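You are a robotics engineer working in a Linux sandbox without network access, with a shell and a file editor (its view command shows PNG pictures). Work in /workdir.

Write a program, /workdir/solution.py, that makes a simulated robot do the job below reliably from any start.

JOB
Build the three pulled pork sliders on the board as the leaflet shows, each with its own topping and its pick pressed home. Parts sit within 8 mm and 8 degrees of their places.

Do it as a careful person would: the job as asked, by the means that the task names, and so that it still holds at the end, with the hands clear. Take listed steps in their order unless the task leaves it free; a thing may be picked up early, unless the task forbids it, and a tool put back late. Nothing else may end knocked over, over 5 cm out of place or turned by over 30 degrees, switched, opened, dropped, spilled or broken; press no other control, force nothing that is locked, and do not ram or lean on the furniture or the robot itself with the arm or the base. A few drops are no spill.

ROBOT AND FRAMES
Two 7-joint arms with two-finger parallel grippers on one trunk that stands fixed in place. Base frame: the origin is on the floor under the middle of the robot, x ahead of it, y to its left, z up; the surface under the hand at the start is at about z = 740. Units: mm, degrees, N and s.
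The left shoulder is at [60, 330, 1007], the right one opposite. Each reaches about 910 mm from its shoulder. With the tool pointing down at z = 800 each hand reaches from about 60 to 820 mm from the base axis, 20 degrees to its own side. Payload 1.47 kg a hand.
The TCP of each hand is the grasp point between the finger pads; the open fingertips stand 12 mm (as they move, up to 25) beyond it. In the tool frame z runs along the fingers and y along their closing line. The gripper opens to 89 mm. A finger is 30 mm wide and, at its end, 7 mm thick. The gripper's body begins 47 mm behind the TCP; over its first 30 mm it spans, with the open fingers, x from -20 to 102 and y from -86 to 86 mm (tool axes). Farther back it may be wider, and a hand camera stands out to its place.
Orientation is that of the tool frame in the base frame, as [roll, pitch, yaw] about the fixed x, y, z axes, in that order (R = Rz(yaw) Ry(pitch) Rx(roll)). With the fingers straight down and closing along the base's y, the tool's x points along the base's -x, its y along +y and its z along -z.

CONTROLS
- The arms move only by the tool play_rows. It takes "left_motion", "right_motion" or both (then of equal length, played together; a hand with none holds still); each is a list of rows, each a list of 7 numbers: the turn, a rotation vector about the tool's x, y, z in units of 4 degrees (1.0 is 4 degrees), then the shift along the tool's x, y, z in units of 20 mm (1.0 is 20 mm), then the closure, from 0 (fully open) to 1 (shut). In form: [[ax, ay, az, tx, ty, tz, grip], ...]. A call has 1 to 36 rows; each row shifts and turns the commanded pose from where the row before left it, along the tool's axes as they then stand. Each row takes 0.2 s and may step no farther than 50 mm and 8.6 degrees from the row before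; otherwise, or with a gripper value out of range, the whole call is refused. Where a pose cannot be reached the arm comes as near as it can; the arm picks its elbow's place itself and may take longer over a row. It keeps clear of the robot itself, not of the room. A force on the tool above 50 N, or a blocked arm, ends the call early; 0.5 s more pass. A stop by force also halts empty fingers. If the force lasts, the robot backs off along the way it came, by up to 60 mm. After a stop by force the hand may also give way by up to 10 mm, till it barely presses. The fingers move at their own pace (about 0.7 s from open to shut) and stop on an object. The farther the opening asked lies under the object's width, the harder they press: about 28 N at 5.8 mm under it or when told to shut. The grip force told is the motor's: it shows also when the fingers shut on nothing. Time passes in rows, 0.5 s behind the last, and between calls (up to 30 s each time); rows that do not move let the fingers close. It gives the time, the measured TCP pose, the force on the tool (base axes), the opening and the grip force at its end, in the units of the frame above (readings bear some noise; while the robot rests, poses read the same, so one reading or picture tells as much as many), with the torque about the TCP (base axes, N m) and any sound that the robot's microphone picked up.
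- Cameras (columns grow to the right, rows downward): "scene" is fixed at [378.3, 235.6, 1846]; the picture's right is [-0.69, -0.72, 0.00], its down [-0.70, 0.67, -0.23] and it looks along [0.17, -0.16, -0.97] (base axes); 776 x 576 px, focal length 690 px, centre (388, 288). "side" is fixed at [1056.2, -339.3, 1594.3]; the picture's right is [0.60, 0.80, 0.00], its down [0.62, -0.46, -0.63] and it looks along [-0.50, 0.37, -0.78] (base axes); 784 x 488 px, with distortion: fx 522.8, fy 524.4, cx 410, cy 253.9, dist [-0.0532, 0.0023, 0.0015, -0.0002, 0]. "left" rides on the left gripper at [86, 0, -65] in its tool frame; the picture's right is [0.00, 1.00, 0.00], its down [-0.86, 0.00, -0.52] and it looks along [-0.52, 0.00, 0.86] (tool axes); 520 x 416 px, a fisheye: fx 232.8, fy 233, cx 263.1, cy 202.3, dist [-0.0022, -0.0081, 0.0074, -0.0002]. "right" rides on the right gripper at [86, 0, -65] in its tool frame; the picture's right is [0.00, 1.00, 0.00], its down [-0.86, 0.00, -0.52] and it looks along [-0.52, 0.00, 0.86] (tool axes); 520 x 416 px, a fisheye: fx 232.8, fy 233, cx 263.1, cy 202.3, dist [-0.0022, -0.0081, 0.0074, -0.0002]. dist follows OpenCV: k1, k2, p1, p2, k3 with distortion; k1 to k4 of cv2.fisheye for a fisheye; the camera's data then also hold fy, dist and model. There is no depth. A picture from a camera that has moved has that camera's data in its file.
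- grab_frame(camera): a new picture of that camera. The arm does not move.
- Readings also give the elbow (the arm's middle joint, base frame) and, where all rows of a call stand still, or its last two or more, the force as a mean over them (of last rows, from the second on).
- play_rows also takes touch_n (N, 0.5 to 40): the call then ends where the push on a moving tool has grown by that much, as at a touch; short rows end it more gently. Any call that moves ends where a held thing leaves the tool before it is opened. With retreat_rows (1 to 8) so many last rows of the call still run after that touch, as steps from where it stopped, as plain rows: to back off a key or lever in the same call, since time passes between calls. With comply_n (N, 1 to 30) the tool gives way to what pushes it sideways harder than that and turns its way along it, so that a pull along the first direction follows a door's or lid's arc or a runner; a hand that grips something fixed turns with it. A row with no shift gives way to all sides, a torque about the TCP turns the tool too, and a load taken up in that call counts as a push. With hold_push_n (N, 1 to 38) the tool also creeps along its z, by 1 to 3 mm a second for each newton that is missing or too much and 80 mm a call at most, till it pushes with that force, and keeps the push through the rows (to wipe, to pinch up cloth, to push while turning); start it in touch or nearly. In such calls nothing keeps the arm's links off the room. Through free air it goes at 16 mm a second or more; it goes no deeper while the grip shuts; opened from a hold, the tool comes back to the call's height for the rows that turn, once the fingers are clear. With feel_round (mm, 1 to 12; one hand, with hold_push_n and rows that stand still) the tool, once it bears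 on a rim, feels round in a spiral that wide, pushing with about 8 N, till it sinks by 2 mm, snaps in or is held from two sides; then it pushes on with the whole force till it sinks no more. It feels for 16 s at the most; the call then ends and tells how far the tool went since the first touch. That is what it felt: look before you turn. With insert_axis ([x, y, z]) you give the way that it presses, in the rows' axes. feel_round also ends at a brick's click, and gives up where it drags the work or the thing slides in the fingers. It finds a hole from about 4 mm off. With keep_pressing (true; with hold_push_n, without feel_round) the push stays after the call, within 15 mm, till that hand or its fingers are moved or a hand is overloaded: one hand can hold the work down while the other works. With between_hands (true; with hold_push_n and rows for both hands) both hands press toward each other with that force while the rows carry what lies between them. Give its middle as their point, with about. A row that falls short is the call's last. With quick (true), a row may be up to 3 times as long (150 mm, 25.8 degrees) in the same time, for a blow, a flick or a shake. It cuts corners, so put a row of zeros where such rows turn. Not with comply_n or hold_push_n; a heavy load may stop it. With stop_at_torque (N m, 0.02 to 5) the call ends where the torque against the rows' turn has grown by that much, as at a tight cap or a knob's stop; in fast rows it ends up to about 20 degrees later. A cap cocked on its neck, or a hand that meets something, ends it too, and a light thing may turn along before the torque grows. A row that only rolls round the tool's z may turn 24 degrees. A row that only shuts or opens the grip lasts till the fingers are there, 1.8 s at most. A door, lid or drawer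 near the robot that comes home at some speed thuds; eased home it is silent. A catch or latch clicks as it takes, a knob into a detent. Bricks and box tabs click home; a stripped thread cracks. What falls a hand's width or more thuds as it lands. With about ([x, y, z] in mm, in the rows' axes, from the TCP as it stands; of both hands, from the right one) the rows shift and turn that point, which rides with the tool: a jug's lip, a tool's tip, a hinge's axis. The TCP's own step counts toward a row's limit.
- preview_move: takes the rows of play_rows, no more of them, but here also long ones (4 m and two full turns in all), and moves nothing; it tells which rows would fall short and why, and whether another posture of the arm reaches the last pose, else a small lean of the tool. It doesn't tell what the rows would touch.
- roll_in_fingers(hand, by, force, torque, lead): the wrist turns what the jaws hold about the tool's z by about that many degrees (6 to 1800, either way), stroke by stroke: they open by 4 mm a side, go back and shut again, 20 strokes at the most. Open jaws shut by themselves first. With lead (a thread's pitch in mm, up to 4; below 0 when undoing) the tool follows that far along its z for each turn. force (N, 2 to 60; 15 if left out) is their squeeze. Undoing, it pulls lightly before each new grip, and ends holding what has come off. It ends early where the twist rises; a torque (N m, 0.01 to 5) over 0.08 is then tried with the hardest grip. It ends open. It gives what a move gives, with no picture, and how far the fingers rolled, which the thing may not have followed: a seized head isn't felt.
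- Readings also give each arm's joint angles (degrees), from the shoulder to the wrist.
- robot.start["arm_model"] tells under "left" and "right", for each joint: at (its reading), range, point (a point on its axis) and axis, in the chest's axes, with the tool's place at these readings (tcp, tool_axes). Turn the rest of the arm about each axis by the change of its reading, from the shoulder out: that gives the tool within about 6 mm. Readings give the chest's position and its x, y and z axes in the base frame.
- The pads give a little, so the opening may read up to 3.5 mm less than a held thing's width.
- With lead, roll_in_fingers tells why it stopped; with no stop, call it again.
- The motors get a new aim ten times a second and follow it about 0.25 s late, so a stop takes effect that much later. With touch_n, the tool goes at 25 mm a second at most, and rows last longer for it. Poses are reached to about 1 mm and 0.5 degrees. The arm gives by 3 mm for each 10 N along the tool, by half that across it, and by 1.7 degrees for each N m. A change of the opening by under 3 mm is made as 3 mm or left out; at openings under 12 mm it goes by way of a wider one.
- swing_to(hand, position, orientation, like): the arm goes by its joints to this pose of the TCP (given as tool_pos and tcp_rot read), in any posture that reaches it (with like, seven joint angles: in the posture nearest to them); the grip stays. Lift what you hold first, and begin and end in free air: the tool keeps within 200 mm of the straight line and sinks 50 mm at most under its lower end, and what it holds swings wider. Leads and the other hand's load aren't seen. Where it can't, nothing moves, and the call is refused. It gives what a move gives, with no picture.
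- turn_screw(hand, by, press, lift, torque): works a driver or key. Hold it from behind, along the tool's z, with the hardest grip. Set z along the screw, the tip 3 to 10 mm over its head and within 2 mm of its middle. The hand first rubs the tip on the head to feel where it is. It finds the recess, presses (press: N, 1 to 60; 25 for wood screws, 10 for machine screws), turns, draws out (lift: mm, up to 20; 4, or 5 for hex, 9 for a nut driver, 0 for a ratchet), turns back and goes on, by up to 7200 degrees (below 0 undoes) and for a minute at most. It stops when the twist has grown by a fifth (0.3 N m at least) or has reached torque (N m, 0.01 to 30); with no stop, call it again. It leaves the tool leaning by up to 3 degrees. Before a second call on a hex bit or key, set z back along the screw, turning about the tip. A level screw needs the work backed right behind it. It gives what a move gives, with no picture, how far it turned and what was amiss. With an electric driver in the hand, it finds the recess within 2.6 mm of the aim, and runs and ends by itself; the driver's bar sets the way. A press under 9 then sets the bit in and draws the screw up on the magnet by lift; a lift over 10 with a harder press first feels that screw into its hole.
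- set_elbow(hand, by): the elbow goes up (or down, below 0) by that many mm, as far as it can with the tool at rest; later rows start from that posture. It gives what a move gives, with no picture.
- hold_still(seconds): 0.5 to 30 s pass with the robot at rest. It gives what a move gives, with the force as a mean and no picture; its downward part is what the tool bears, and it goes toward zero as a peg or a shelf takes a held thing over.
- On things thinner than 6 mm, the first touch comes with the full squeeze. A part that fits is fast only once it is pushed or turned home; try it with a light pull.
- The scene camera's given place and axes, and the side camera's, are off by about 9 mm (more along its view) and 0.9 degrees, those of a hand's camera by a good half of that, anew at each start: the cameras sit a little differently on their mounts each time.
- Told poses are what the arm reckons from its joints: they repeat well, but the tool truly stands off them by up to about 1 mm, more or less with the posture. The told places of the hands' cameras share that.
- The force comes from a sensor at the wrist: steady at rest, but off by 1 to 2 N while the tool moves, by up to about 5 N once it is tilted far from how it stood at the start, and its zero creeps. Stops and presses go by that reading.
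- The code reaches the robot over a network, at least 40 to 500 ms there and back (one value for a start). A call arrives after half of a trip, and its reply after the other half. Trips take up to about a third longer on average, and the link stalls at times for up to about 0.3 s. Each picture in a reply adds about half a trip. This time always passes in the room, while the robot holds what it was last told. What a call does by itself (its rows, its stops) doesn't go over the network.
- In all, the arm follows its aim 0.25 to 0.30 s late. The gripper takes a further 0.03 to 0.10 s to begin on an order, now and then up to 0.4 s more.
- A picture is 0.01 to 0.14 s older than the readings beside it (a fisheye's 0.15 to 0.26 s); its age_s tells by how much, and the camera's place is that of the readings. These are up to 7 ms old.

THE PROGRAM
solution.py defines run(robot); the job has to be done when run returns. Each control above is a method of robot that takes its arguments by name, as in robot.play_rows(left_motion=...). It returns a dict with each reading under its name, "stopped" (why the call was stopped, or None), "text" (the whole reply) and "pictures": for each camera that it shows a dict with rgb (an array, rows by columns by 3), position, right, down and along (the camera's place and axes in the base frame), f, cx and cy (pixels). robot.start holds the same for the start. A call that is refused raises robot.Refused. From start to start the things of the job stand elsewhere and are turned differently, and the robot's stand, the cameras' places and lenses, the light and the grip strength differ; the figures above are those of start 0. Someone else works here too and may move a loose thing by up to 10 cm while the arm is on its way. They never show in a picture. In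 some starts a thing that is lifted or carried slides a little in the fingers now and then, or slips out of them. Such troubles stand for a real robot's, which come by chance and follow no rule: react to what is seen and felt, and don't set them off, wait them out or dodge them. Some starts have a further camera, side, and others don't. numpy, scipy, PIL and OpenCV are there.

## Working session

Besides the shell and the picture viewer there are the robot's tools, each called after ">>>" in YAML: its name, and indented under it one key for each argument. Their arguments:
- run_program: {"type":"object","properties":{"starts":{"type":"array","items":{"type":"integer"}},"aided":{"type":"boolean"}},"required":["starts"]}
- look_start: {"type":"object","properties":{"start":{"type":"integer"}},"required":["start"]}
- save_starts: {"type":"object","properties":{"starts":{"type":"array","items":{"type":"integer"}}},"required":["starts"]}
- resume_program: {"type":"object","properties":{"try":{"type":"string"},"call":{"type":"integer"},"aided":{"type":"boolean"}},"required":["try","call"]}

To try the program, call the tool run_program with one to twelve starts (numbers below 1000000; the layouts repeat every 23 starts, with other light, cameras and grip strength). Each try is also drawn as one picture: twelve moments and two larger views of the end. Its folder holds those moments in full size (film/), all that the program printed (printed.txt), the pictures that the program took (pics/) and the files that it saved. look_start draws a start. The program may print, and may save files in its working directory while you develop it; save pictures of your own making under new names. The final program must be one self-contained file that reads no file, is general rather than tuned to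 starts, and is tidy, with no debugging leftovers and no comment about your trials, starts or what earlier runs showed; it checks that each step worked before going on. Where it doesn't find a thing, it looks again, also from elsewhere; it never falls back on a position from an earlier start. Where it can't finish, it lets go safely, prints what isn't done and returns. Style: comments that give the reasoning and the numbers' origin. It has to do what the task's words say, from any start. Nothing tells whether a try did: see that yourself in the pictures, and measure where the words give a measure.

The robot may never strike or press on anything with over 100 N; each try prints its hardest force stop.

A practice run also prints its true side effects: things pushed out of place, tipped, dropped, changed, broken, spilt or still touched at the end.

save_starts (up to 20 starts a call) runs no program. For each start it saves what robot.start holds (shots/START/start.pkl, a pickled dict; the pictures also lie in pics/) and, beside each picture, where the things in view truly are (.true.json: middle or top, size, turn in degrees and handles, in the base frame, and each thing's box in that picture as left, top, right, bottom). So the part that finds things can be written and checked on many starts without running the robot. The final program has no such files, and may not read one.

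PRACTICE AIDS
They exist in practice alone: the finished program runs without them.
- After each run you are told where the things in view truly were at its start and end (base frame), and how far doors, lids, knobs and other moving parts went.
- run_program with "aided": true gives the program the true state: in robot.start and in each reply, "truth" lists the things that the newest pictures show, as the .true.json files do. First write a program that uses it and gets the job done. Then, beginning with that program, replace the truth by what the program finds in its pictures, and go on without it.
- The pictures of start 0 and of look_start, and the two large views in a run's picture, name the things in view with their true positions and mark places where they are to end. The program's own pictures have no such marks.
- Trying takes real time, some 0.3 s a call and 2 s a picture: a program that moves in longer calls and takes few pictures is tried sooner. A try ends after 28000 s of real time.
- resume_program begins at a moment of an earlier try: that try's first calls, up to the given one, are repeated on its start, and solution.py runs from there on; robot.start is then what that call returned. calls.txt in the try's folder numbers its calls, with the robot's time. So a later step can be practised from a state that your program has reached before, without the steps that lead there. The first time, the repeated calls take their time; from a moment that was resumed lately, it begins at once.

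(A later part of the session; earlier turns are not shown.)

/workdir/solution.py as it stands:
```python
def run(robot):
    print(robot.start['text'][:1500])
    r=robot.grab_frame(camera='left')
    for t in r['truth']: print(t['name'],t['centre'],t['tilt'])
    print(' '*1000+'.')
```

```bash
cd /workdir && cat mk.sh && wc -l w/p1.py w/p2.py w/p3.py && cat w/p1.py
```

```text
#!/bin/bash
# ./mk.sh -> development build with harness;  ./mk.sh final -> clean file
cd /workdir; cat w/p1.py w/p2.py w/p3.py > w/sol.py
if [ "$1" = final ]; then grep -v '# DBG$' w/sol.py > solution.py; else cat w/sol.py w/harness.py > solution.py; fi
python3 -m py_compile solution.py && python3 -m pyflakes solution.py 2>/dev/null
  321 w/p1.py
  161 w/p2.py
  424 w/p3.py
  906 total
"""Builds three pulled pork sliders on the board, layer by layer as the leaflet shows."""

from collections import namedtuple

import cv2
import numpy as np
from scipy.ndimage import maximum_filter1d
from scipy.optimize import least_squares
from scipy.spatial.transform import Rotation

UP = np.array([0.0, 0.0, 1.0])
TABLE_Z, TRAY_Z, BOARD_Z, HOLDER_Z = 740.0, 744.0, 758.0, 768.0
WORK_AREA = (280, 880, -640, 700)
BOARD_HALF = np.array([145.0, 58.0])
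RING_RADIUS, RING_PITCH = 33.3, 88.0
WOOD = (0.44, 0.56)

Part = namedtuple("Part", "name radius height squeeze hue outline")
BOTTOM = Part("bun bottom", 29, 16, 50.0, (0.37, 0.55), ((27.0, 2), (27.6, 16)))
PORK = Part("pulled pork", 27, 18, 51.4, (0.51, 0.42), ((26.7, 0), (26.7, 16)))
COLESLAW = Part("coleslaw", 25, 10, 46.2, (0.23, 0.43), ((24.3, 0), (24.3, 10)))
PICKLE = Part("pickle", 24, 10, 41.0, (0.21, 0.86), ((22.5, 0), (22.5, 10)))
ONION = Part("onion", 25, 10, 47.0, (0.36, 0.08), ((24.3, 0), (24.3, 10)))
TOP = Part("bun top", 29, 27, 50.0, (0.58, 0.86), ((28.3, 2), (28.3, 8), (26, 15), (19, 22), (8, 26.5)))
HEAD = ((4.8, 46), (5.9, 49), (5.9, 56), (4.3, 60))
YELLOW = Part("yellow pick", 7, 60, 0, (0.39, 1.42), HEAD)
GREEN = Part("green pick", 7, 60, 0, (-0.36, 0.73), HEAD)
PURPLE = Part("purple pick", 7, 60, 0, (0.60, -0.48), HEAD)
LAYERS = [(BOTTOM,) * 3, (PORK,) * 3, (COLESLAW, PICKLE, ONION), (TOP,) * 3]
PICKS = (YELLOW, GREEN, PURPLE)
PARTS = (BOTTOM, PORK, COLESLAW, PICKLE, ONION, TOP) + PICKS
PICK_REST_Z = 747.0
PICK_DEPTH = 21.0
LEVELS = (TRAY_Z, 764.0, 785.0, 805.0)
ALLOWED = 4.5

TILT = 30.0
TRAVEL_Z = 915.0
CAMERA_IN_TOOL = np.array([86.0, 0.0, -65.0])
FULL_GAP = 89.0
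STILL = [0] * 6


class Trouble(Exception):
    """A step went wrong in a way that a fresh attempt may mend."""


def unit(degrees):
    angle = np.radians(degrees)
    return np.stack([np.cos(angle), np.sin(angle), np.zeros_like(angle)], -1)


def apart(a, b):
    return np.linalg.norm(np.asarray(a)[..., :2] - np.asarray(b)[..., :2], axis=-1)


def at_height(point, z):
    return np.array([point[0], point[1], z])


# ---------------------------------------------------------------- seeing

class View:
    def __init__(self, picture, mount=np.zeros(6)):
        self.picture = picture
        self.set_mount(mount)
        rgb = cv2.GaussianBlur(picture["rgb"].astype(np.float32), (0, 0), 0.6)
        red, green, blue = np.log(rgb + 6).transpose(2, 0, 1)
        colour = np.dstack([(red + green + blue) / 3, red - green, green - blue])
        lit = colour[::4, ::4][rgb[::4, ::4].mean(2) > 24]
        warmth = lit[:, 1] + lit[:, 2]
        table = np.median(lit[warmth <= np.percentile(warmth, 12)], 0)
        for _ in range(4):
            table = np.median(lit[np.linalg.norm(lit[:, 1:] - table[1:], axis=1) < 0.08], 0)
        self.colour = colour - table

    def set_mount(self, mount):
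        told = np.array([self.picture[key] for key in ("right", "down", "along")], float)
        self.position = np.array(self.picture["position"], float) + mount[:3] @ told
        self.axes = Rotation.from_rotvec(mount[3:], degrees=True).as_matrix() @ told

    def project(self, points):
        lens = self.picture
        x, y, z = np.moveaxis((points - self.position) @ self.axes.T, -1, 0)
        if lens.get("model") == "fisheye":
            off_axis = np.hypot(x, y) + 1e-9
            angle = np.arctan2(off_axis, z)
            scale = angle * np.polyval([*lens["dist"][3::-1], 1], angle ** 2) / off_axis
        else:
            scale = 1 / np.maximum(z, 1e-3)
        return np.stack([lens["cx"] + lens["f"] * x * scale,
                         lens["cy"] + lens.get("fy", lens["f"]) * y * scale], -1)

    def sample(self, points):
        pixels = self.project(points).astype(np.float32)
        colour = cv2.remap(self.colour, pixels.reshape(-1, pixels.shape[-2], 2), None,
                           cv2.INTER_LINEAR, borderValue=(np.nan,) * 3)
        return colour.reshape(*pixels.shape[:-1], 3)

    def across(self, points, normals, offsets):
        lines = points[:, None] + offsets[:, None] * normals[:, None]
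        side = np.cross(normals, UP)[:, None]
        return np.mean([self.sample(lines + k * side) for k in (-1.2, -0.4, 0.4, 1.2)], 0)

    def onto(self, points, z):
        ray = points - self.position
        return self.position + ray * ((z - self.position[2]) / ray[..., 2])[..., None]


def likeness(colour, hue, spread=(0.08, 0.13)):
    return np.nan_to_num(np.exp(-0.5 * (((colour[..., -2:] - hue) / spread) ** 2).sum(-1)))


def grid(area, z, step):
    x, y = np.meshgrid(np.arange(area[0], area[1], step), np.arange(area[2], area[3], step), indexing="ij")
    return np.dstack([x, y, np.full(x.shape, z)])


def square(centre, half):
    return (centre[0] - half, centre[0] + half + 0.01, centre[1] - half, centre[1] + half + 0.01)


def peak(score, offsets):
    score = np.nan_to_num(score, nan=-9)
    i = score[:, 1:-1].argmax(1) + 1
    before, top, after = (score[np.arange(len(i)), i + k] for k in (-1, 0, 1))
    real = (top >= np.maximum(before, after)) & (np.minimum(before, after) > -9)
    shift = 0.5 * (before - after) / np.minimum(before - 2 * top + after, -1e-9)
    return offsets[i] + np.clip(shift, -1, 1) * (offsets[1] - offsets[0]), np.where(real, top, 0)


def ring_centres(board):
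    return at_height(board, BOARD_Z) + np.outer([-1, 0, 1], unit(board[2])) * RING_PITCH


def spot_board(view):
    points = grid(WORK_AREA, BOARD_Z, 5)
    wood = likeness(view.sample(points), WOOD, (0.12, 0.2)).astype(np.float32)
    offsets = grid(square((0, 0), 170), 0, 5)
    best, board = 0.35, None
    for yaw in range(0, 180, 4):
        beyond = (np.abs(offsets @ unit(np.array([yaw, yaw + 90])).T) - BOARD_HALF).max(-1)
        inner, outer = beyond < 0, (beyond > 0) & (beyond < 20)
        kernel = (inner / inner.sum() - outer / outer.sum()).astype(np.float32)
        score = cv2.filter2D(wood, -1, kernel, borderType=cv2.BORDER_CONSTANT)
        if score.max() > best:
            best = score.max()
            board = np.array([*points[np.unravel_index(score.argmax(), score.shape)][:2], yaw], float)
    return board


def fit_board(view, known):
    board, scale = known, 1.0
    for reach in (20, 8, 4):
        points, normals = [], []
        for turn, (out, length) in zip(range(0, 360, 90), [BOARD_HALF, BOARD_HALF[::-1]] * 2):
            normal, along = unit(board[2] + turn), unit(board[2] + turn + 90)
            edge = at_height(board, BOARD_Z) + scale * out * normal
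            if (view.position - edge) @ normal > 0:
                edge[2] = TABLE_Z
            points += [edge + s * along for s in np.linspace(16 - length, length - 16, 24)]
            normals += [normal] * 24
        points, normals = np.array(points), np.array(normals)
        offsets = np.arange(-reach - 3, reach + 3.1, 0.5)
        colour = view.across(points, normals, offsets)
        warmth = colour[..., 1] + colour[..., 2]
        at, drop = peak(warmth[:, 3:-9] - warmth[:, 9:-3], offsets[6:-6])
        index = np.rint((at - offsets[0]) / 0.5).astype(int)
        inside, outside = (colour[np.arange(len(at)), index + k] for k in (-6, 6))
        keep = (drop > 0.3) & (likeness(outside, (0, 0), (0.15, 0.2)) > 0.4) & (likeness(inside, WOOD, (0.15, 0.2)) > 0.4)
        arms = points - at_height(board, 0)
        design = np.c_[normals[:, :2], np.radians(np.cross(arms, normals)[:, 2]), (arms * normals).sum(1) / 100]
        fit = least_squares(lambda d: np.r_[(design @ d - at)[keep], d * [0.02, 0.02, 0.02, 0.2]],
                            np.zeros(4), loss="soft_l1" if reach > 8 else "cauchy", f_scale=reach / 6)
        board, scale = board + fit.x[:3], scale + fit.x[3] / 100
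    ends, sides = (keep & (np.abs(design @ fit.x - at) < 1.5)).reshape(2, 2, 24).sum((0, 2))
    if min(ends, sides) >= 12 and abs(scale - 1) < 0.1:
        return board
    unmoved = sides >= 16 and apart(ring_centres(board), ring_centres(known)).max() < 4
    return known if unmoved else None


def calibrate(views, boards):
    normals = np.tile(unit(np.arange(0, 360, 7.5)), (3, 1))
    ring = np.repeat(np.arange(3), len(normals) // 3)
    prior = np.array([0.4, 0.4, 0.4, 4, 4, 4])
    solution = np.r_[np.zeros(6), boards[-1]]
    for reach in (12, 5):
        offsets = np.arange(-reach, reach + 0.1, 0.5)
        sightings = []
        for view, board in zip(views, boards):
            points = ring_centres(board)[ring] + RING_RADIUS * normals
            light = view.across(points, normals, offsets)[..., 0]
            at, depth = peak(np.minimum(light[:, :-8], light[:, 8:]) - light[:, 4:-4], offsets[4:-4])
            rays = (points + at[:, None] * normals - view.position) @ view.axes.T
            on_wood = (depth > 0.05) & (likeness(view.sample(points - 6 * normals), WOOD, (0.15, 0.2)) > 0.4)
            sightings.append((view, rays[on_wood], ring[on_wood]))

        def misses(unknown):
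            out = []
            for view, rays, which in sightings:
                view.set_mount(unknown[:6])
                points = view.onto(view.position + rays @ view.axes, BOARD_Z)
                out.append(apart(points, ring_centres(unknown[6:])[which]) - RING_RADIUS)
            return np.concatenate(out)

        solution = least_squares(lambda u: np.r_[misses(u), u[:6] * prior], solution, loss="soft_l1").x
        miss = np.abs(misses(solution))
        boards = [solution[6:]] * len(views)
    if len(miss) < 60 * len(views) or np.median(miss) > 0.7:
        raise Trouble("the board's rings do not agree between the pictures")
    print("  calibrated", len(miss), np.percentile(miss, [50, 90]).round(2).tolist(), solution.round(2).tolist())  # DBG
    return solution[:6], solution[6:]


Fix = namedtuple("Fix", "foot swell support")
SPOKES = unit(np.arange(0, 360, 7.5))


def outline(view, part, foot):
    z = foot[2] + part.outline[-1][1]
    circles = np.array([view.onto(foot + height * UP + radius * SPOKES, z) for radius, height in part.outline])
    return circles[(circles * SPOKES).sum(-1).argmax(0), np.arange(len(SPOKES))]


def eye_level(part):
    widest = max(radius for radius, _ in part.outline)
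    return max(height for radius, height in part.outline if radius == widest)


def measure(view, part, foot, reach):
    foot = np.array(foot, float)
    band = int(min(5, round(part.radius / 2)))
    kernel = np.r_[-np.linspace(0.4, 1.6, band), 0, np.linspace(1.6, 0.4, band)] / band
    design = np.c_[SPOKES[:, :2], np.ones(len(SPOKES))]
    for reach, core_size in ((reach, 0.55), (2, 0.8), (1, 0.85)):
        points = outline(view, part, foot)
        middle = points.mean(0)
        core = view.sample(middle + np.linspace(0.25, core_size, 10)[:, None, None] * (points - middle)).reshape(-1, 3)
        core = core[likeness(core, part.hue, (0.3, 0.45)) > 0.5]
        if len(core) < 200:
            return None
        weight = np.linalg.inv(np.cov(core.T) + np.diag([0.15, 0.025, 0.035]) ** 2)
        limit = np.ceil(1.5 * reach) + 3 + band / 2
        offsets = np.arange(-limit, limit + 0.1, 0.5)
        change = view.across(points, SPOKES, offsets) - core.mean(0)
        windows = np.lib.stride_tricks.sliding_window_view(change, 2 * band + 1, axis=1)
        outside = windows[..., band + 2:].mean(-1)
        direction = outside @ weight
        contrast = (direction * outside).sum(-1)
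        share = np.einsum("ijk,ijkl->ijl", direction, windows) / (contrast[..., None] + 1e-9)
        edge = np.nan_to_num(np.clip(share, 0, 1) @ kernel * contrast / (contrast + 5))
        offsets = offsets[band:-band]
        span = np.arange(-reach, reach + 0.1)
        trials = np.stack(np.meshgrid(span, span, np.arange(-2, 2.1) * part.radius / 25), -1).reshape(-1, 3)
        index = np.rint((trials @ design.T - offsets[0]) / 0.5).astype(int)
        best = trials[edge[np.arange(len(SPOKES)), index].sum(1).argmax()]
        at, strength = peak(np.where(np.abs(offsets - (design @ best)[:, None]) <= 2.6, edge, np.nan), offsets)
        keep = strength > 0.2
        fit = least_squares(lambda d: np.r_[(design @ d - at)[keep], 0.2 * (d - best)], best, loss="cauchy", f_scale=0.7)
        foot[:2] += (view.onto(middle + [*fit.x[:2], 0], foot[2] + eye_level(part))
                     - view.onto(middle, foot[2] + eye_level(part)))[:2]
    support = (keep & (np.abs(design @ fit.x - at) < 1.5)).mean()
    if support < 0.35 or name_colour(np.median(core, 0)) is not part:
        return None
    return Fix(foot, fit.x[2], support)


def hue_spread(part):
    return 0.05 + 0.05 * np.abs(part.hue) * [1, 2] * (2 if part in PICKS else 1)


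def name_colour(colour):
    scores = [likeness(colour, part.hue, hue_spread(part)) for part in PARTS]
    return PARTS[int(np.argmax(scores))] if max(scores) > 0.1 else None


def spot(view, part, area, base):
    step = 2 if part.radius > 10 else 1.5
    radius = max(r for r, _ in part.outline)
    points = grid(area, base + eye_level(part), step)
    colour = np.nan_to_num(view.sample(points))
    size = int(radius * 1.1 / step) | 1
    score = likeness(cv2.blur(colour, (size, size)), part.hue, hue_spread(part))
    if score.max() < 0.3:
        return []
    colour = cv2.GaussianBlur(colour, (0, 0), 0.8) * np.float32([0.5, 2, 1.5])
    rim = 0
    for spoke in SPOKES[::3]:
        inner, outer = (np.roll(colour, -np.rint(spoke[:2] * r / step).astype(int), (0, 1)) for r in (radius - 3, radius + 3))
        rim = rim + np.minimum(np.linalg.norm(inner - outer, axis=2) / 0.25, 1) / len(SPOKES[::3])
    score = (np.sqrt(score) * rim ** 2).astype(np.float32)
    tops = (score > 0.35) & (score == cv2.dilate(score, np.ones((size | 7, size | 7), np.uint8)))
    found = []
    for point in points[tops][np.argsort(-score[tops])][:8]:
        fix = measure(view, part, at_height(point, base), max(3, part.radius // 5))
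        if fix and fix.support > 0.5 and all(apart(fix.foot, other) > part.radius for other in found):
            found.append(fix.foot)
    return found


def triangulate(part, sightings):
    rays = [(view.position, view.onto(foot + eye_level(part) * UP, view.position[2] - 1) - view.position)
            for view, foot in sightings]
    design = np.vstack([np.c_[np.eye(2), ray[:2]] for _, ray in rays])
    target = np.concatenate([origin[:2] + ray[:2] * origin[2] for origin, ray in rays])
    point = np.linalg.lstsq(design, target, rcond=None)[0]
    return point - eye_level(part) * UP, np.abs(design @ point - target).max()


def find_hole(view, foot):
    points = grid(square(foot, 12), foot[2] + TOP.height, 0.25)
    light = np.nan_to_num(view.sample(points)[..., 0])
    dark = cv2.GaussianBlur(light, (0, 0), 16) - cv2.GaussianBlur(light, (0, 0), 4)
    darkest = points[np.unravel_index(dark.argmax(), dark.shape)]
    if dark.max() < 0.12 or apart(darkest, foot) > 7:
        return None
    weight = np.maximum(dark - dark.max() / 2, 0) * (apart(points, darkest) < 4)
    return np.average(points.reshape(-1, 3), 0, weight.ravel())
```

```bash
cd /workdir && cat w/p2.py
```

```text
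# ---------------------------------------------------------------- moving

def tool_axes(heading, tilt=TILT):
    ahead, lean = unit(heading), np.radians(tilt)
    x = np.cos(lean) * ahead + np.sin(lean) * UP
    z = np.sin(lean) * ahead - np.cos(lean) * UP
    return np.column_stack([x, np.cross(z, x), z])


def fingertip(gap):
    return np.interp(gap, [0, 18, 49, 58, 71, 89], [25, 25.5, 23.3, 21.9, 18.7, 12.7])


def underside(gap):
    tip = fingertip(gap)
    finger = [(0, tip), (7, tip), (13, tip - 18), (22, -18), (42, -40)]
    points = [(x, side * (gap / 2 + out), z) for x in (-15, 0, 15) for side in (-1, 1) for out, z in finger]
    points += [(-20, y, -47) for y in np.linspace(-86, 86, 15)]
    points += [(-58, y, z) for y in (-22, -7, 7, 22) for z in (-80, -95, -110, -130)]
    return np.array(points)


class Hand:
    def __init__(self, robot, side):
        self.robot, self.side = robot, side
        self.outward = 1 if side == "left" else -1
        self.shoulder = np.array([60.0, 330.0 * self.outward, 0.0])
        self.mount = None
        self.asked_gap = FULL_GAP
        self.parked = False
        self.load = None
        self.heard = ""
        self.read(robot.start)

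    def read(self, reply):
        self.position = np.array(reply[self.side + "_tool_pos"], float)
        self.axes = Rotation.from_euler("xyz", reply[self.side + "_tcp_rot"], degrees=True).as_matrix()
        self.heading = np.degrees(np.arctan2(self.axes[0, 1], -self.axes[1, 1]))
        self.tilt = np.degrees(np.arctan2(self.axes[:, 2] @ unit(self.heading), -self.axes[2, 2]))
        self.joints = np.array(reply[self.side + "_joint angles"], float)
        self.force = np.array(reply[self.side + "_wrist_force"], float)
        self.gap = reply[self.side + "_finger_gap"]
        self.grip_force = reply[self.side + "_finger_force"]
        self.stopped = reply["stopped"] or ""
        self.heard += str(reply.get("heard") or "")

    def azimuth(self, point):
        return np.degrees(np.arctan2(*(point - self.shoulder)[1::-1]))

    def holds(self):
        return self.grip_force > 0.5 and self.gap > 5

    def play(self, steps, **options):
        rows = [[*map(float, step), 1 - self.asked_gap / FULL_GAP] for step in steps]
        self.parked = False
        for first in range(0, len(rows), 36):
            self.read(self.robot.play_rows(**{self.side + "_motion": rows[first:first + 36]}, **options))
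            if self.stopped:
                break

    def route(self, target, heading, tilt=TILT, step=40):
        start, end = ([apart(p, self.shoulder), self.azimuth(p), p[2], h, t]
                      for p, h, t in ((self.position, self.heading, self.tilt), (target, heading, tilt)))
        change = np.subtract(end, start)
        length = np.linalg.norm([change[0], np.radians(change[1]) * max(start[0], end[0]), change[2]])
        count = int(np.ceil(max(length / step, np.hypot(*change[3:]) / 7.5, 1)))
        return [(self.shoulder + reach * unit(azimuth) + z * UP, tool_axes(h, t))
                for reach, azimuth, z, h, t in np.linspace(start, end, count + 1)[1:]]

    def steps(self, poses):
        position, axes = self.position, self.axes
        for next_position, next_axes in poses:
            turn = Rotation.from_matrix(axes.T @ next_axes).as_rotvec(degrees=True)
            shift = next_position - position
            count = int(max(np.linalg.norm(shift) / 45, np.linalg.norm(turn) / 8)) + 1
            for _ in range(count):
                yield [*turn / count / 4, *axes.T @ shift / count / 20]
                axes = axes @ Rotation.from_rotvec(turn / count, degrees=True).as_matrix()
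            position = next_position
        yield STILL

    def follow(self, poses, **options):
        for _ in range(4):
            self.play(self.steps(poses), **options)
            if "left the tool" not in self.stopped or not self.holds():
                break
            poses = poses[np.argmin([np.linalg.norm(position - self.position) for position, _ in poses]):]
        position, axes = poses[-1]
        turn = Rotation.from_matrix(axes.T @ self.axes).magnitude()
        return not self.stopped and np.linalg.norm(self.position - position) < 3 and turn < np.radians(3)

    def move(self, target, heading=None, tilt=None, step=40, **options):
        heading = self.heading if heading is None else heading
        tilt = self.tilt if tilt is None else tilt
        return self.follow(self.route(target, heading, tilt, step), **options)

    def rise(self, z):
        for _ in range(3):
            if self.position[2] > z - 3 or self.move(at_height(self.position, z)):
                return
        if self.position[2] < z - 15:
            raise Trouble("the %s hand cannot rise" % self.side)

    def posture(self, position, axes):
        model = self.robot.start["arm_model"][self.side]
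        chest = np.array(self.robot.start["chest position"])

        def miss(joints):
            turn, shift = np.eye(3), chest
            for point, axis, angle in zip(np.array(model["point"]), np.array(model["axis"]), joints - model["at"]):
                joint = Rotation.from_rotvec(axis * angle, degrees=True).as_matrix()
                turn, shift = turn @ joint, shift + turn @ (point - joint @ point)
            twist = Rotation.from_matrix(turn @ np.transpose(model["tool_axes"]) @ axes.T).as_rotvec()
            return np.r_[turn @ model["tcp"] + shift - position, 300 * twist, 0.05 * joints[2]]

        return least_squares(miss, [0, 30, 0, 100, 0, 20, 0], bounds=np.transpose(model["range"])).x

    def swing(self, position, heading, tilt=TILT):
        axes = tool_axes(heading, tilt)
        self.parked = False
        try:
            self.read(self.robot.swing_to(
                hand=self.side, position=position.tolist(), like=self.posture(position, axes).tolist(),
                orientation=Rotation.from_matrix(axes).as_euler("xyz", degrees=True).tolist()))
        except self.robot.Refused:
            return False
        return np.linalg.norm(self.position - position) < 3

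    def travel(self, target, heading, tilt=TILT):
        self.rise(TRAVEL_Z)
        twisted = np.abs(self.joints[[2, 4]]).max() > 70
        if not twisted and self.move(target, heading, tilt):
            return
        self.rise(980)
        if not (self.swing(at_height(target, max(target[2], 980)), heading, tilt) and self.move(target)):
            raise Trouble("the %s hand does not get to %s" % (self.side, target.round()))

    def park(self):
        if not self.parked:
            heading = 25 * self.outward
            self.travel(self.shoulder + 480 * unit(heading) + 980 * UP, heading)
            self.parked = True

    def set_gap(self, gap):
        self.asked_gap = gap
        for _ in range(3):
            self.play([STILL] * 2)
            if not self.stopped:
                break

    def look(self):
        picture = self.robot.grab_frame(camera=self.side)["pictures"][self.side]
        return View(picture, np.zeros(6) if self.mount is None else self.mount)

    def look_down(self, point, z=TRAVEL_Z, short=0):
        heading = self.azimuth(point)
        target = point - tool_axes(heading) @ CAMERA_IN_TOOL - short * unit(heading)
        self.travel(at_height(target, z), heading)
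        return self.look()
```

```bash
cd /workdir && cat w/p3.py
```

```text
# ---------------------------------------------------------------- the job

Load = namedtuple("Load", "part held source heading")


class Job:
    def __init__(self, robot):
        self.robot = robot
        self.hands = [Hand(robot, "left"), Hand(robot, "right")]
        self.board = None
        self.stacks = [[], [], []]
        self.loose = []
        self.stray = None
        self.blocked = []

    def site(self, index, layers=None):
        level = BOARD_Z + sum(part.height for part in self.stacks[index][:layers] if part not in PICKS)
        return at_height(ring_centres(self.board)[index], level)

    def take_hand(self, *points):
        def strain(hand):
            reach = apart(np.array(points), hand.shoulder)
            return max(reach.max() - 770, 380 - reach.min(), 0), reach[0]
        hand = min(self.hands, key=strain)
        self.clear_for(hand)
        return hand

    def clear_for(self, hand):
        for other in self.hands:
            if other is not hand:
                other.park()

    def surveys(self):
        self.clear_for(None)
        yield View(self.robot.grab_frame(camera="scene")["pictures"]["scene"])
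        for x, y in ((540, 0), (560, -260), (560, 300), (700, 0), (660, -450), (660, 500), (420, 80), (480, -520), (480, 560)):
            point = np.array([x, y, TABLE_Z])
            yield self.take_hand(point).look_down(point, 990)

    # -- board

    def track_board(self, view):
        board = fit_board(view, self.board)
        if board is None:
            board = spot_board(view)
            board = None if board is None else fit_board(view, board)
        if board is None:
            raise Trouble("the board is not seen")
        board[2] = self.board[2] + (board[2] - self.board[2] + 90) % 180 - 90
        self.board = board
        return board

    def find_board(self):
        for view in self.surveys():
            board = spot_board(view)
            if board is None:
                continue
            self.board = board - [0, 0, 180]
            if not self.loose:
                self.note(view, PARTS, WORK_AREA)
            try:
                for hand in self.hands[::-1]:
                    self.calibrate_hand(hand)
                return
            except Trouble as trouble:
                print("looking again:", trouble)
        raise Trouble("the board was not found")

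    def calibrate_hand(self, hand):
        self.clear_for(hand)
        hand.mount = None
        views, boards = [], []
        self.track_board(hand.look_down(at_height(self.board, BOARD_Z), 960, 20))
        for ring, turn, tilt, distance in ((0, 0, TILT, 200), (2, 0, TILT, 200), (1, 0, 50, 230), (1, -40, TILT, 250), (1, 40, TILT, 250)):
            point = ring_centres(self.board)[ring]
            heading = hand.azimuth(point) + turn
            camera = point - distance * tool_axes(heading, tilt - TILT)[:, 2] - 20 * unit(heading)
            target = camera - tool_axes(heading, tilt) @ CAMERA_IN_TOOL
            if hand.swing(target, heading, tilt) if turn else hand.move(target, heading, tilt):
                view = hand.look()
                board = fit_board(view, self.board)
                if board is not None:
                    views.append(view)
                    boards.append(board)
        if len(views) < 4:
            raise Trouble("too few views of the board")
        hand.mount, self.board = calibrate(views, boards)
        hand.rise(980)
        hand.swing(at_height(hand.position, 980), hand.azimuth(hand.position))

    def look_at_site(self, hand, index):
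        for z in (TRAVEL_Z, TRAVEL_Z, 990, 990):
            aim = self.site(index)
            view = hand.look_down(aim, z, 10)
            try:
                self.track_board(view)
            except Trouble:
                continue
            if apart(aim, self.site(index)) < 25:
                return view
        raise Trouble("the board is not seen")

    def see_layer(self, view, index, layer, reach):
        part = self.stacks[index][layer]
        if part in PICKS:
            bun = self.see_layer(view, index, layer - 1, reach)
            return bun and measure(view, part, bun.foot + (TOP.height - PICK_DEPTH) * UP, 4)
        return measure(view, part, self.site(index, layer), reach)

    def inspect(self, hand, index):
        view = self.look_at_site(hand, index)
        stack = self.stacks[index]
        sound = len(stack)
        for layer in reversed(range(len(stack))):
            fix = self.see_layer(view, index, layer, 10)
            if fix:
                print("  inspect", index, stack[layer].name, (fix.foot - self.site(index))[:2].round(1), "swell %.1f support %.2f" % fix[1:])  # DBG
                askew = apart(fix.foot, self.site(index)) > ALLOWED and layer < len(LAYERS)
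                sound = layer if askew else layer + 1
                break
        else:
            if likeness(view.sample(self.site(index, 0) + 15 * SPOKES), WOOD, (0.12, 0.2)).mean() > 0.4:
                sound = 0
        if sound < len(stack):
            self.stray = stack[sound], self.site(index)
            del stack[sound:]
            raise Trouble("the %s of slider %d is not in its place" % (self.stray[0].name, index + 1))

    # -- loose parts

    def note(self, view, parts, area, levels=(TRAY_Z,)):
        for part in parts:
            built = [self.site(i) for i in range(3) if part in self.stacks[i]]
            for level in levels:
                for foot in spot(view, part, area, level + (PICK_REST_Z - TRAY_Z) * (part in PICKS)):
                    seen_at = foot + eye_level(part) * UP
                    if all(apart(view.onto(seen_at, z), site) > 25 for site in built for z in (BOARD_Z + 16, site[2], site[2] + 35)):
                        self.forget(part, foot)
                        self.loose.append((part, foot))

    def forget(self, part, foot):
        self.loose = [(kind, other) for kind, other in self.loose if kind is not part or apart(other, foot) > 40]

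    def take_nearest(self, part, point, within=np.inf):
        feet = [foot for kind, foot in self.loose if kind is part and apart(foot, point) < within]
        if not feet:
            return None
        foot = min(feet, key=lambda foot: apart(foot, point))
        self.forget(part, foot)
        return foot

    def candidates(self, part, near):
        if self.stray and self.stray[0] is part:
            guess, self.stray = self.stray[1], None
            yield guess
        views = self.surveys()
        for _ in range(12):
            while (foot := self.take_nearest(part, near)) is None:
                view = next(views, None)
                if view is None:
                    return
                self.note(view, [part], WORK_AREA, LEVELS[1::-1])
            yield foot

    def obstacles(self, but=None):
        things = [(*foot[:2], part.radius, foot[2] + part.height) for part, foot in self.loose]
        things += [(*foot[:2], 28, HOLDER_Z) for part, foot in self.loose if part in PICKS]
        for index, stack in enumerate(self.stacks):
            site = self.site(index)
            if stack and (but is None or apart(site, but) > 30):
                things.append((*site[:2], BOTTOM.radius, site[2]))
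                if stack[-1] in PICKS:
                    things.append((*site[:2], 9, site[2] + stack[-1].height - PICK_DEPTH))
        return np.array(things).reshape(-1, 4)

    def grasp_pose(self, part, foot, heading):
        corner = foot + (39 if part in PICKS else 1.5) * UP - (4 if part in PICKS else 3) * unit(heading)
        return corner - tool_axes(heading) @ [-15, 0, fingertip(max(part.squeeze, 14))]

    def opening(self, part):
        return 2 * part.radius + (20 if part in PICKS else 14)

    def choose_heading(self, hand, part, foot):
        things = self.obstacles(foot)

        def merit(turn):
            heading = hand.azimuth(foot) + turn
            points = self.grasp_pose(part, foot, heading) + underside(self.opening(part)) @ tool_axes(heading).T
            room = np.maximum(apart(points[:, None], things) - things[:, 2], points[:, None, 2] - things[:, 3])
            tried = sum(apart(foot, place) < 20 and abs(heading - other) < 20 for place, other in self.blocked)
            return room.min(initial=6) - abs(turn) / 30 - 8 * tried
        return hand.azimuth(foot) + max(range(-75, 76, 15), key=merit)

    def ground(self, view, part, foot):
        for index in range(3):
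            if apart(foot, self.site(index)) < BOTTOM.radius:
                return self.site(index)[2] - PICK_DEPTH * (part in PICKS)
        if (np.abs(unit(self.board[2] + np.array([0, 90])) @ (foot - at_height(self.board, 0))) < BOARD_HALF).all():
            return BOARD_Z
        if part in PICKS:
            return PICK_REST_Z
        around = view.sample(at_height(foot, TABLE_Z) + (part.radius + 8) * SPOKES)
        return TABLE_Z if likeness(around, (0, 0)).mean() > 0.4 else TRAY_Z

    def sight(self, hand, part, guess):
        for _ in range(3):
            above = hand.look_down(guess, short=20)
            self.note(above, PARTS, square(guess, 170))
            foot = self.take_nearest(part, guess, 30)
            if foot is None:
                self.note(above, [part], square(guess, 170), LEVELS[:0:-1])
                foot = self.take_nearest(part, guess, 150)
            if foot is None:
                return None
            moved, guess = apart(foot, guess) > 30, foot
            if moved:
                continue
            fix = measure(above, part, foot, 3)
            if fix and part not in PICKS and abs(fix.swell) > 1:
                rim = foot + eye_level(part) * UP
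                foot = foot + (above.position - rim) * fix.swell / (part.radius + fix.swell)
            heading = self.choose_heading(hand, part, foot)
            hover = self.grasp_pose(part, foot, heading) + (32 if part in PICKS else part.height + 22) * UP
            hand.travel(at_height(hover, TRAVEL_Z), heading)
            if not hand.move(hover):
                raise Trouble("the hand does not get over the " + part.name)
            close = hand.look()
            fix = measure(close, part, foot, max(4, part.radius // 4))
            if fix is None:
                continue
            point, miss = triangulate(part, [(above, foot), (close, fix.foot)])
            level = self.ground(above, part, point)
            print("  found", part.name, point.round(1), "on", level, "miss %.1f swell %.1f support %.2f" % (miss, fix.swell, fix.support))  # DBG
            if miss < 2.5 and point[2] > TABLE_Z - 10:
                level = level if abs(point[2] - level) < 7 else point[2]
                rim = eye_level(part) * UP
                return close.onto(fix.foot + rim, level + rim[2]) - rim, heading
        return None

    def fetch(self, part, site):
        for guess in self.candidates(part, site):
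            hand = self.take_hand(guess, site)
            hand.asked_gap = self.opening(part)
            sighting = self.sight(hand, part, guess)
            if sighting:
                self.grasp(hand, part, *sighting)
                return hand
        raise Trouble("no %s is found" % part.name)

    def grasp(self, hand, part, foot, heading):
        self.stray = part, foot
        if not hand.move(self.grasp_pose(part, foot, heading), heading, TILT, step=4, touch_n=4):
            self.blocked.append((foot, heading))
            raise Trouble("the fingers met something beside the " + part.name)
        hand.set_gap(part.squeeze)
        for _ in range(3):
            if hand.holds() and (part in PICKS or hand.grip_force < 6):
                break
            print("  settling", hand.gap, hand.grip_force)  # DBG
            hand.set_gap(part.squeeze)
        print("  grip", hand.gap, hand.grip_force, hand.force)  # DBG
        if not hand.holds():
            raise Trouble("the fingers missed the " + part.name)
        self.stray = None
        hand.load = Load(part, hand.axes.T @ (foot - hand.position), foot, heading)

    def check_load(self, hand, arrived=True):
        if not hand.holds():
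            raise Trouble("the %s slipped out of the fingers" % hand.load.part.name)
        if not arrived:
            raise Trouble("the %s did not get to its place" % hand.load.part.name)

    def carry(self, hand, foot, heading):
        part, held = hand.load[:2]
        things = self.obstacles()
        shape = np.vstack([underside(hand.gap), held + part.radius * SPOKES[::4] @ hand.axes])
        target = foot - tool_axes(heading) @ held
        floor = (HOLDER_Z if part in PICKS else BOARD_Z) + 7 - (hand.axes @ held)[2]
        poses = [(hand.position, hand.axes)] + hand.route(at_height(target, hand.position[2]), heading, step=25)
        heights = []
        for position, axes in poses:
            points = at_height(position, 0) + shape @ axes.T
            near = apart(points[:, None], things) < things[:, 2] + 20
            heights.append((things[:, 3] + 9 - points[:, None, 2])[near].max(initial=floor))
        heights[-1] = max(heights[-1], target[2])
        heights = maximum_filter1d(heights, 3)
        self.check_load(hand, hand.follow([(at_height(position, z), axes) for (position, axes), z in zip(poses, heights)]))

    def present(self, hand, index):
        part = hand.load.part
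        for checked in (False, True):
            heading = self.choose_heading(hand, part, self.site(index) - PICK_DEPTH * (part in PICKS) * UP)
            self.carry(hand, self.site(index) + 12 * UP - (35 if part in PICKS else 62) * unit(heading), heading)
            view = hand.look()
            board = fit_board(view, self.board)
            if board is not None:
                self.board = board
                below = self.see_layer(view, index, -1, 8) if self.stacks[index] else None
                print("  below", below and ((below.foot - self.site(index))[:2].round(1), round(below.swell, 1), round(below.support, 2)))  # DBG
                if not self.stacks[index] or below and apart(below.foot, self.site(index)) < ALLOWED + 1:
                    break
            if not checked:
                print("  site in doubt", board)  # DBG
                self.inspect(hand, index)
                self.check_load(hand)
        return view

    def lower(self, hand, foot):
        target = foot - hand.axes @ hand.load.held
        self.check_load(hand, hand.move(at_height(target, hand.position[2]), step=25))
        self.check_load(hand, hand.move(target + 10 * UP, step=15))
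        hand.move(target + 1.5 * UP, step=2, touch_n=4)
        self.release(hand)

    def release(self, hand):
        hand.set_gap(self.opening(hand.load.part) - 2)
        hand.load = None

    def seat(self, part, index):
        hand = self.fetch(part, self.site(index))
        view = self.present(hand, index)
        reckoned = hand.position + hand.axes @ hand.load.held
        fix = measure(view, part, reckoned, 9)
        print("  held", fix and ((fix.foot - reckoned) @ tool_axes(hand.heading, 0), round(fix.swell, 1), round(fix.support, 2)), hand.gap, hand.grip_force)  # DBG
        if fix and fix.support > 0.7 and apart(fix.foot, reckoned) > 3:
            hand.load = hand.load._replace(held=hand.axes.T @ (fix.foot - hand.position))
        self.lower(hand, self.site(index))
        self.stacks[index].append(part)
        self.inspect(hand, index)

    def pin(self, part, index):
        hand = self.fetch(part, self.site(index))
        self.check_load(hand, hand.move(hand.position + 26 * UP, step=6))
        view = self.present(hand, index)
        bun = self.see_layer(view, index, -1, 8)
        hole = bun and find_hole(view, bun.foot)
        if hole is None:
            raise Trouble("the bun's hole is not seen")
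        held, heading = hand.load.held * [1, 0, 1], hand.heading
        for ahead, aside in ((0, 0), (3, 0), (-3, 0), (0, 3), (0, -3), (6, 0), (-6, 0)):
            target = hole + ahead * unit(heading) + aside * unit(heading + 90) - hand.axes @ held
            self.check_load(hand, hand.move(at_height(target, hand.position[2]), step=20))
            hand.move(target + 8 * UP, step=10)
            hand.move(target - 8 * UP, step=1, touch_n=2.5)
            print("  poke", hole.round(1), ahead, aside, (target - hand.position).round(1), hand.force)  # DBG
            if target[2] - hand.position[2] > 6:
                break
            hand.move(hand.position + 6 * UP)
        else:
            raise Trouble("the %s does not find the hole" % part.name)
        hand.heard, rest = "", hand.force[2]
        hand.move(target - (PICK_DEPTH - 3) * UP, step=2, touch_n=4)
        while not hand.heard and hand.force[2] - rest < 16 and target[2] - hand.position[2] < PICK_DEPTH + 10:
            depth = hand.position[2]
            hand.play([*hand.steps([(at_height(target, depth - 1.5), hand.axes)]), STILL])
            if hand.position[2] > depth - 0.1 and hand.force[2] - rest < 2:
                break
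        print("  pressed", hand.heard, hand.force, rest, (target - hand.position).round(1))  # DBG
        home = bool(hand.heard)
        self.release(hand)
        if not home:
            self.stray = part, hole
            raise Trouble("the %s did not snap home" % part.name)
        self.stacks[index].append(part)
        self.inspect(hand, index)

    def let_go(self):
        for hand in self.hands:
            if hand.load and hand.holds():
                part, _, source, heading = hand.load
                self.loose.append((part, source))
                try:
                    self.carry(hand, source + 30 * UP, heading)
                    self.lower(hand, source)
                except Trouble:
                    hand.move(hand.position - 200 * UP, step=4, touch_n=3) if hand.holds() else None
            if hand.load:
                self.stray = hand.load.part, hand.position + hand.axes @ hand.load.held
                self.release(hand)
            if not hand.parked:
                if hand.asked_gap < hand.gap + 5 and hand.position[2] < TRAVEL_Z - 10:
                    hand.set_gap(min(hand.gap + 14, FULL_GAP))
                hand.rise(TRAVEL_Z)

    def missing(self):
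        order = np.argsort(-ring_centres(self.board)[:, 0]) if self.board is not None else range(3)
        return [(parts[index], index) for layer, parts in enumerate(LAYERS + [PICKS])
                for index in order if len(self.stacks[index]) <= layer]

    def inspect_all(self):
        for index in range(3):
            self.inspect(self.take_hand(self.site(index)), index)

    def prepare(self):
        for hand in self.hands:
            heading = 25 * hand.outward
            hand.swing(hand.shoulder + 480 * unit(heading) + 1000 * UP, heading)
        self.find_board()

    def build(self):
        self.prepare()
        setbacks = []
        while True:
            step = next(iter(self.missing()), None)
            try:
                if step is None:
                    return self.inspect_all()
                (self.pin if step[0] in PICKS else self.seat)(*step)
            except Trouble as trouble:
                print("Setback:", trouble)
                self.let_go()
                setbacks.append(step)
                if setbacks.count(step) >= 5:
                    raise


def run(robot):
    job = Job(robot)
    try:
        job.build()
    except Trouble as trouble:
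        print("Stopped because %s." % trouble)
        print("Not done:", ", ".join("%s on slider %d" % (part.name, index + 1) for part, index in job.missing()))
    job.clear_for(None)
```

```bash
cd /workdir && cat w/harness.py; cat ev.sh gr.sh; cat w/res.py; cat w/show.py; ls; ls tries 2>/dev/null | tail -30
```

```text
# ---- development harness
import pickle as _pickle, builtins as _b, traceback as _tb
_run = run
class _Spy:
    def __init__(s, r):
        s.r = r; s.start = r.start; s.Refused = r.Refused; s.data = []; s.last = r.start; s.n = 0; s.known = [dict(t) for t in r.start.get('truth', [])]
    def __getattr__(s, name):
        def call(**k):
            s.n += 1
            try: rep = getattr(s.r, name)(**k)
            except s.Refused as e: print('   !! refused', name, str(e)[:200]); raise
            if name == 'grab_frame':
                (cam, p), = rep['pictures'].items(); p = dict(p); p['rgb'] = cv2.imencode('.png', p['rgb'])[1]
                import sys; f = sys._getframe(1); tag = []
                while f and len(tag) < 4: tag.append(f.f_code.co_name); f = f.f_back
                h = [h for h in _job[0].hands if h.side == cam]
                s.data.append(dict(tag=tag, n=s.n, cam=cam, pic=p, truth=rep.get('truth', []), mount=h[0].mount if h else None, board=_job[0].board, stacks=[[q.name for q in st] for st in _job[0].stacks],
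                                   state=dict(position=h[0].position, axes=h[0].axes, gap=h[0].gap, force=h[0].grip_force) if h else None))
                for t in rep.get('truth', []):
                    same = [k for k in s.known if k['name'] == t['name']]
                    d = [np.linalg.norm(np.subtract(k['centre'], t['centre'])) for k in same]
                    if not d or min(d) > 2.5:
                        inhand = h and h[0].holds() and np.linalg.norm(t['centre'] - h[0].position) < 60
                        if d: print('   ~', 'held' if inhand else 'AT', t['name'], t['centre'], 'tilt', t['tilt'], 'pic', len(s.data) - 1)
                        if not inhand: s.known.append(t)
            elif name != 'preview_move':
                s.last = rep
                for l in rep['text'].split('\n'):
                    if (':' not in l[:22] or l.startswith('heard')) and 'allow' not in l: print('   >>', l[:75], *[(rep[h + '_finger_gap'], rep[h + '_finger_force'], rep[h + '_tool_pos']) for h in ('left', 'right') if h + '_motion' in k and 'stopped' in l])
            return rep
        return call
_job = []; _spy = []
_init = Job.__init__
def _init2(self, robot): _job.append(self); _init(self, robot)
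Job.__init__ = _init2
def print(*a): _b.print('%3d %5.0f' % (_spy[0].n, _spy[0].last.get('t', 0)), *[str(x).replace('np.float64', '').replace('array', '') for x in a])
def run(robot):
    np.set_printoptions(precision=1, suppress=True, linewidth=200)
    _spy.append(_Spy(robot))
    try: _run(_spy[0])
    finally:
        _pickle.dump(_spy[0].data, open('data.pkl', 'wb'))
        print('mounts', [None if h.mount is None else [round(float(x), 2) for x in h.mount] for h in _job[0].hands])
        _b.print(' ' * 4000 + '.')
#!/bin/bash
for d in runs/$1_*; do echo "== $d"; grep -v 'heard: snap' $d/printed.txt | grep -E '>>|!!|Setback|again|Stopped|Not done|doubt|Error|tilt ([3-9]|[1-9][0-9]+) ' | cut -c1-150 | head -${2:-14}; done
#!/bin/bash
cat $(for r in "$@"; do ls runs/${r}_*/printed.txt; done) | awk '/ found /{n=$4" "($5~/^\[/?"":$5)} / grip /{a[n]=a[n]" "$4"/"$5} END{for(k in a)print k":"a[k]}' | grep -v 'pick '
# usage: res.py RUN CALL [extra.py]  -> solution.py that resumes with the job's state
import sys,pickle,base64,subprocess,numpy as np,os
run,call=sys.argv[1],int(sys.argv[2]); subprocess.run(['/workdir/mk.sh'])
D=pickle.load(open(f'/workdir/runs/{run}/data.pkl','rb')); past=[d for d in D if d['n']<=call]
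S=pickle.load(open(f"/workdir/shots/{run.split('start')[1]}/start.pkl",'rb'))
known={}
st=dict(board=past[-1]['board'].tolist(),stacks=past[-1]['stacks'],mounts=[[d['mount'] for d in D if d['cam']==c and d['mount'] is not None][-1].tolist() for c in ('left','right')],model=S['arm_model'],chest=S['chest position'],call=call)
open('/workdir/solution.py','a').write(f'''
import base64 as _64
_st = _pickle.loads(_64.b64decode({base64.b64encode(pickle.dumps(st))!r}))
def _extra(self): pass
def _prepare(self):
    self.robot.start = dict(self.robot.start, arm_model=_st['model']); self.robot.start['chest position'] = _st['chest']; _spy[0].n = _st['call']
    self.board = np.array(_st['board']); self.stacks = [[next(p for p in PARTS if p.name == n) for n in s] for s in _st['stacks']]
    for h, m in zip(self.hands, _st['mounts']):
        h.mount = np.array(m); h.asked_gap = h.gap - (1.5 if h.holds() else 0); h.parked = h.position[2] > 970
    self.note(View(self.robot.grab_frame(camera="scene")["pictures"]["scene"]), PARTS, WORK_AREA)
    _extra(self)
Job.prepare = _prepare
'''+(open(sys.argv[3]).read() if len(sys.argv)>3 else ''))
import sys; sys.path.insert(0,'/workdir/w')
from tl import *
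D=dataset(sys.argv[1]); idx=[int(a) for a in sys.argv[2:]]
for i in idx: print(i,D[i]['tag'],D[i]['n'])
sheet([D[i]['pic']['rgb'] for i in idx],min(len(idx),3 if len(idx)>4 else 2))
__pycache__
ev.sh
gr.sh
mk.sh
pics
runs
shots
solution.py
start0
w
```

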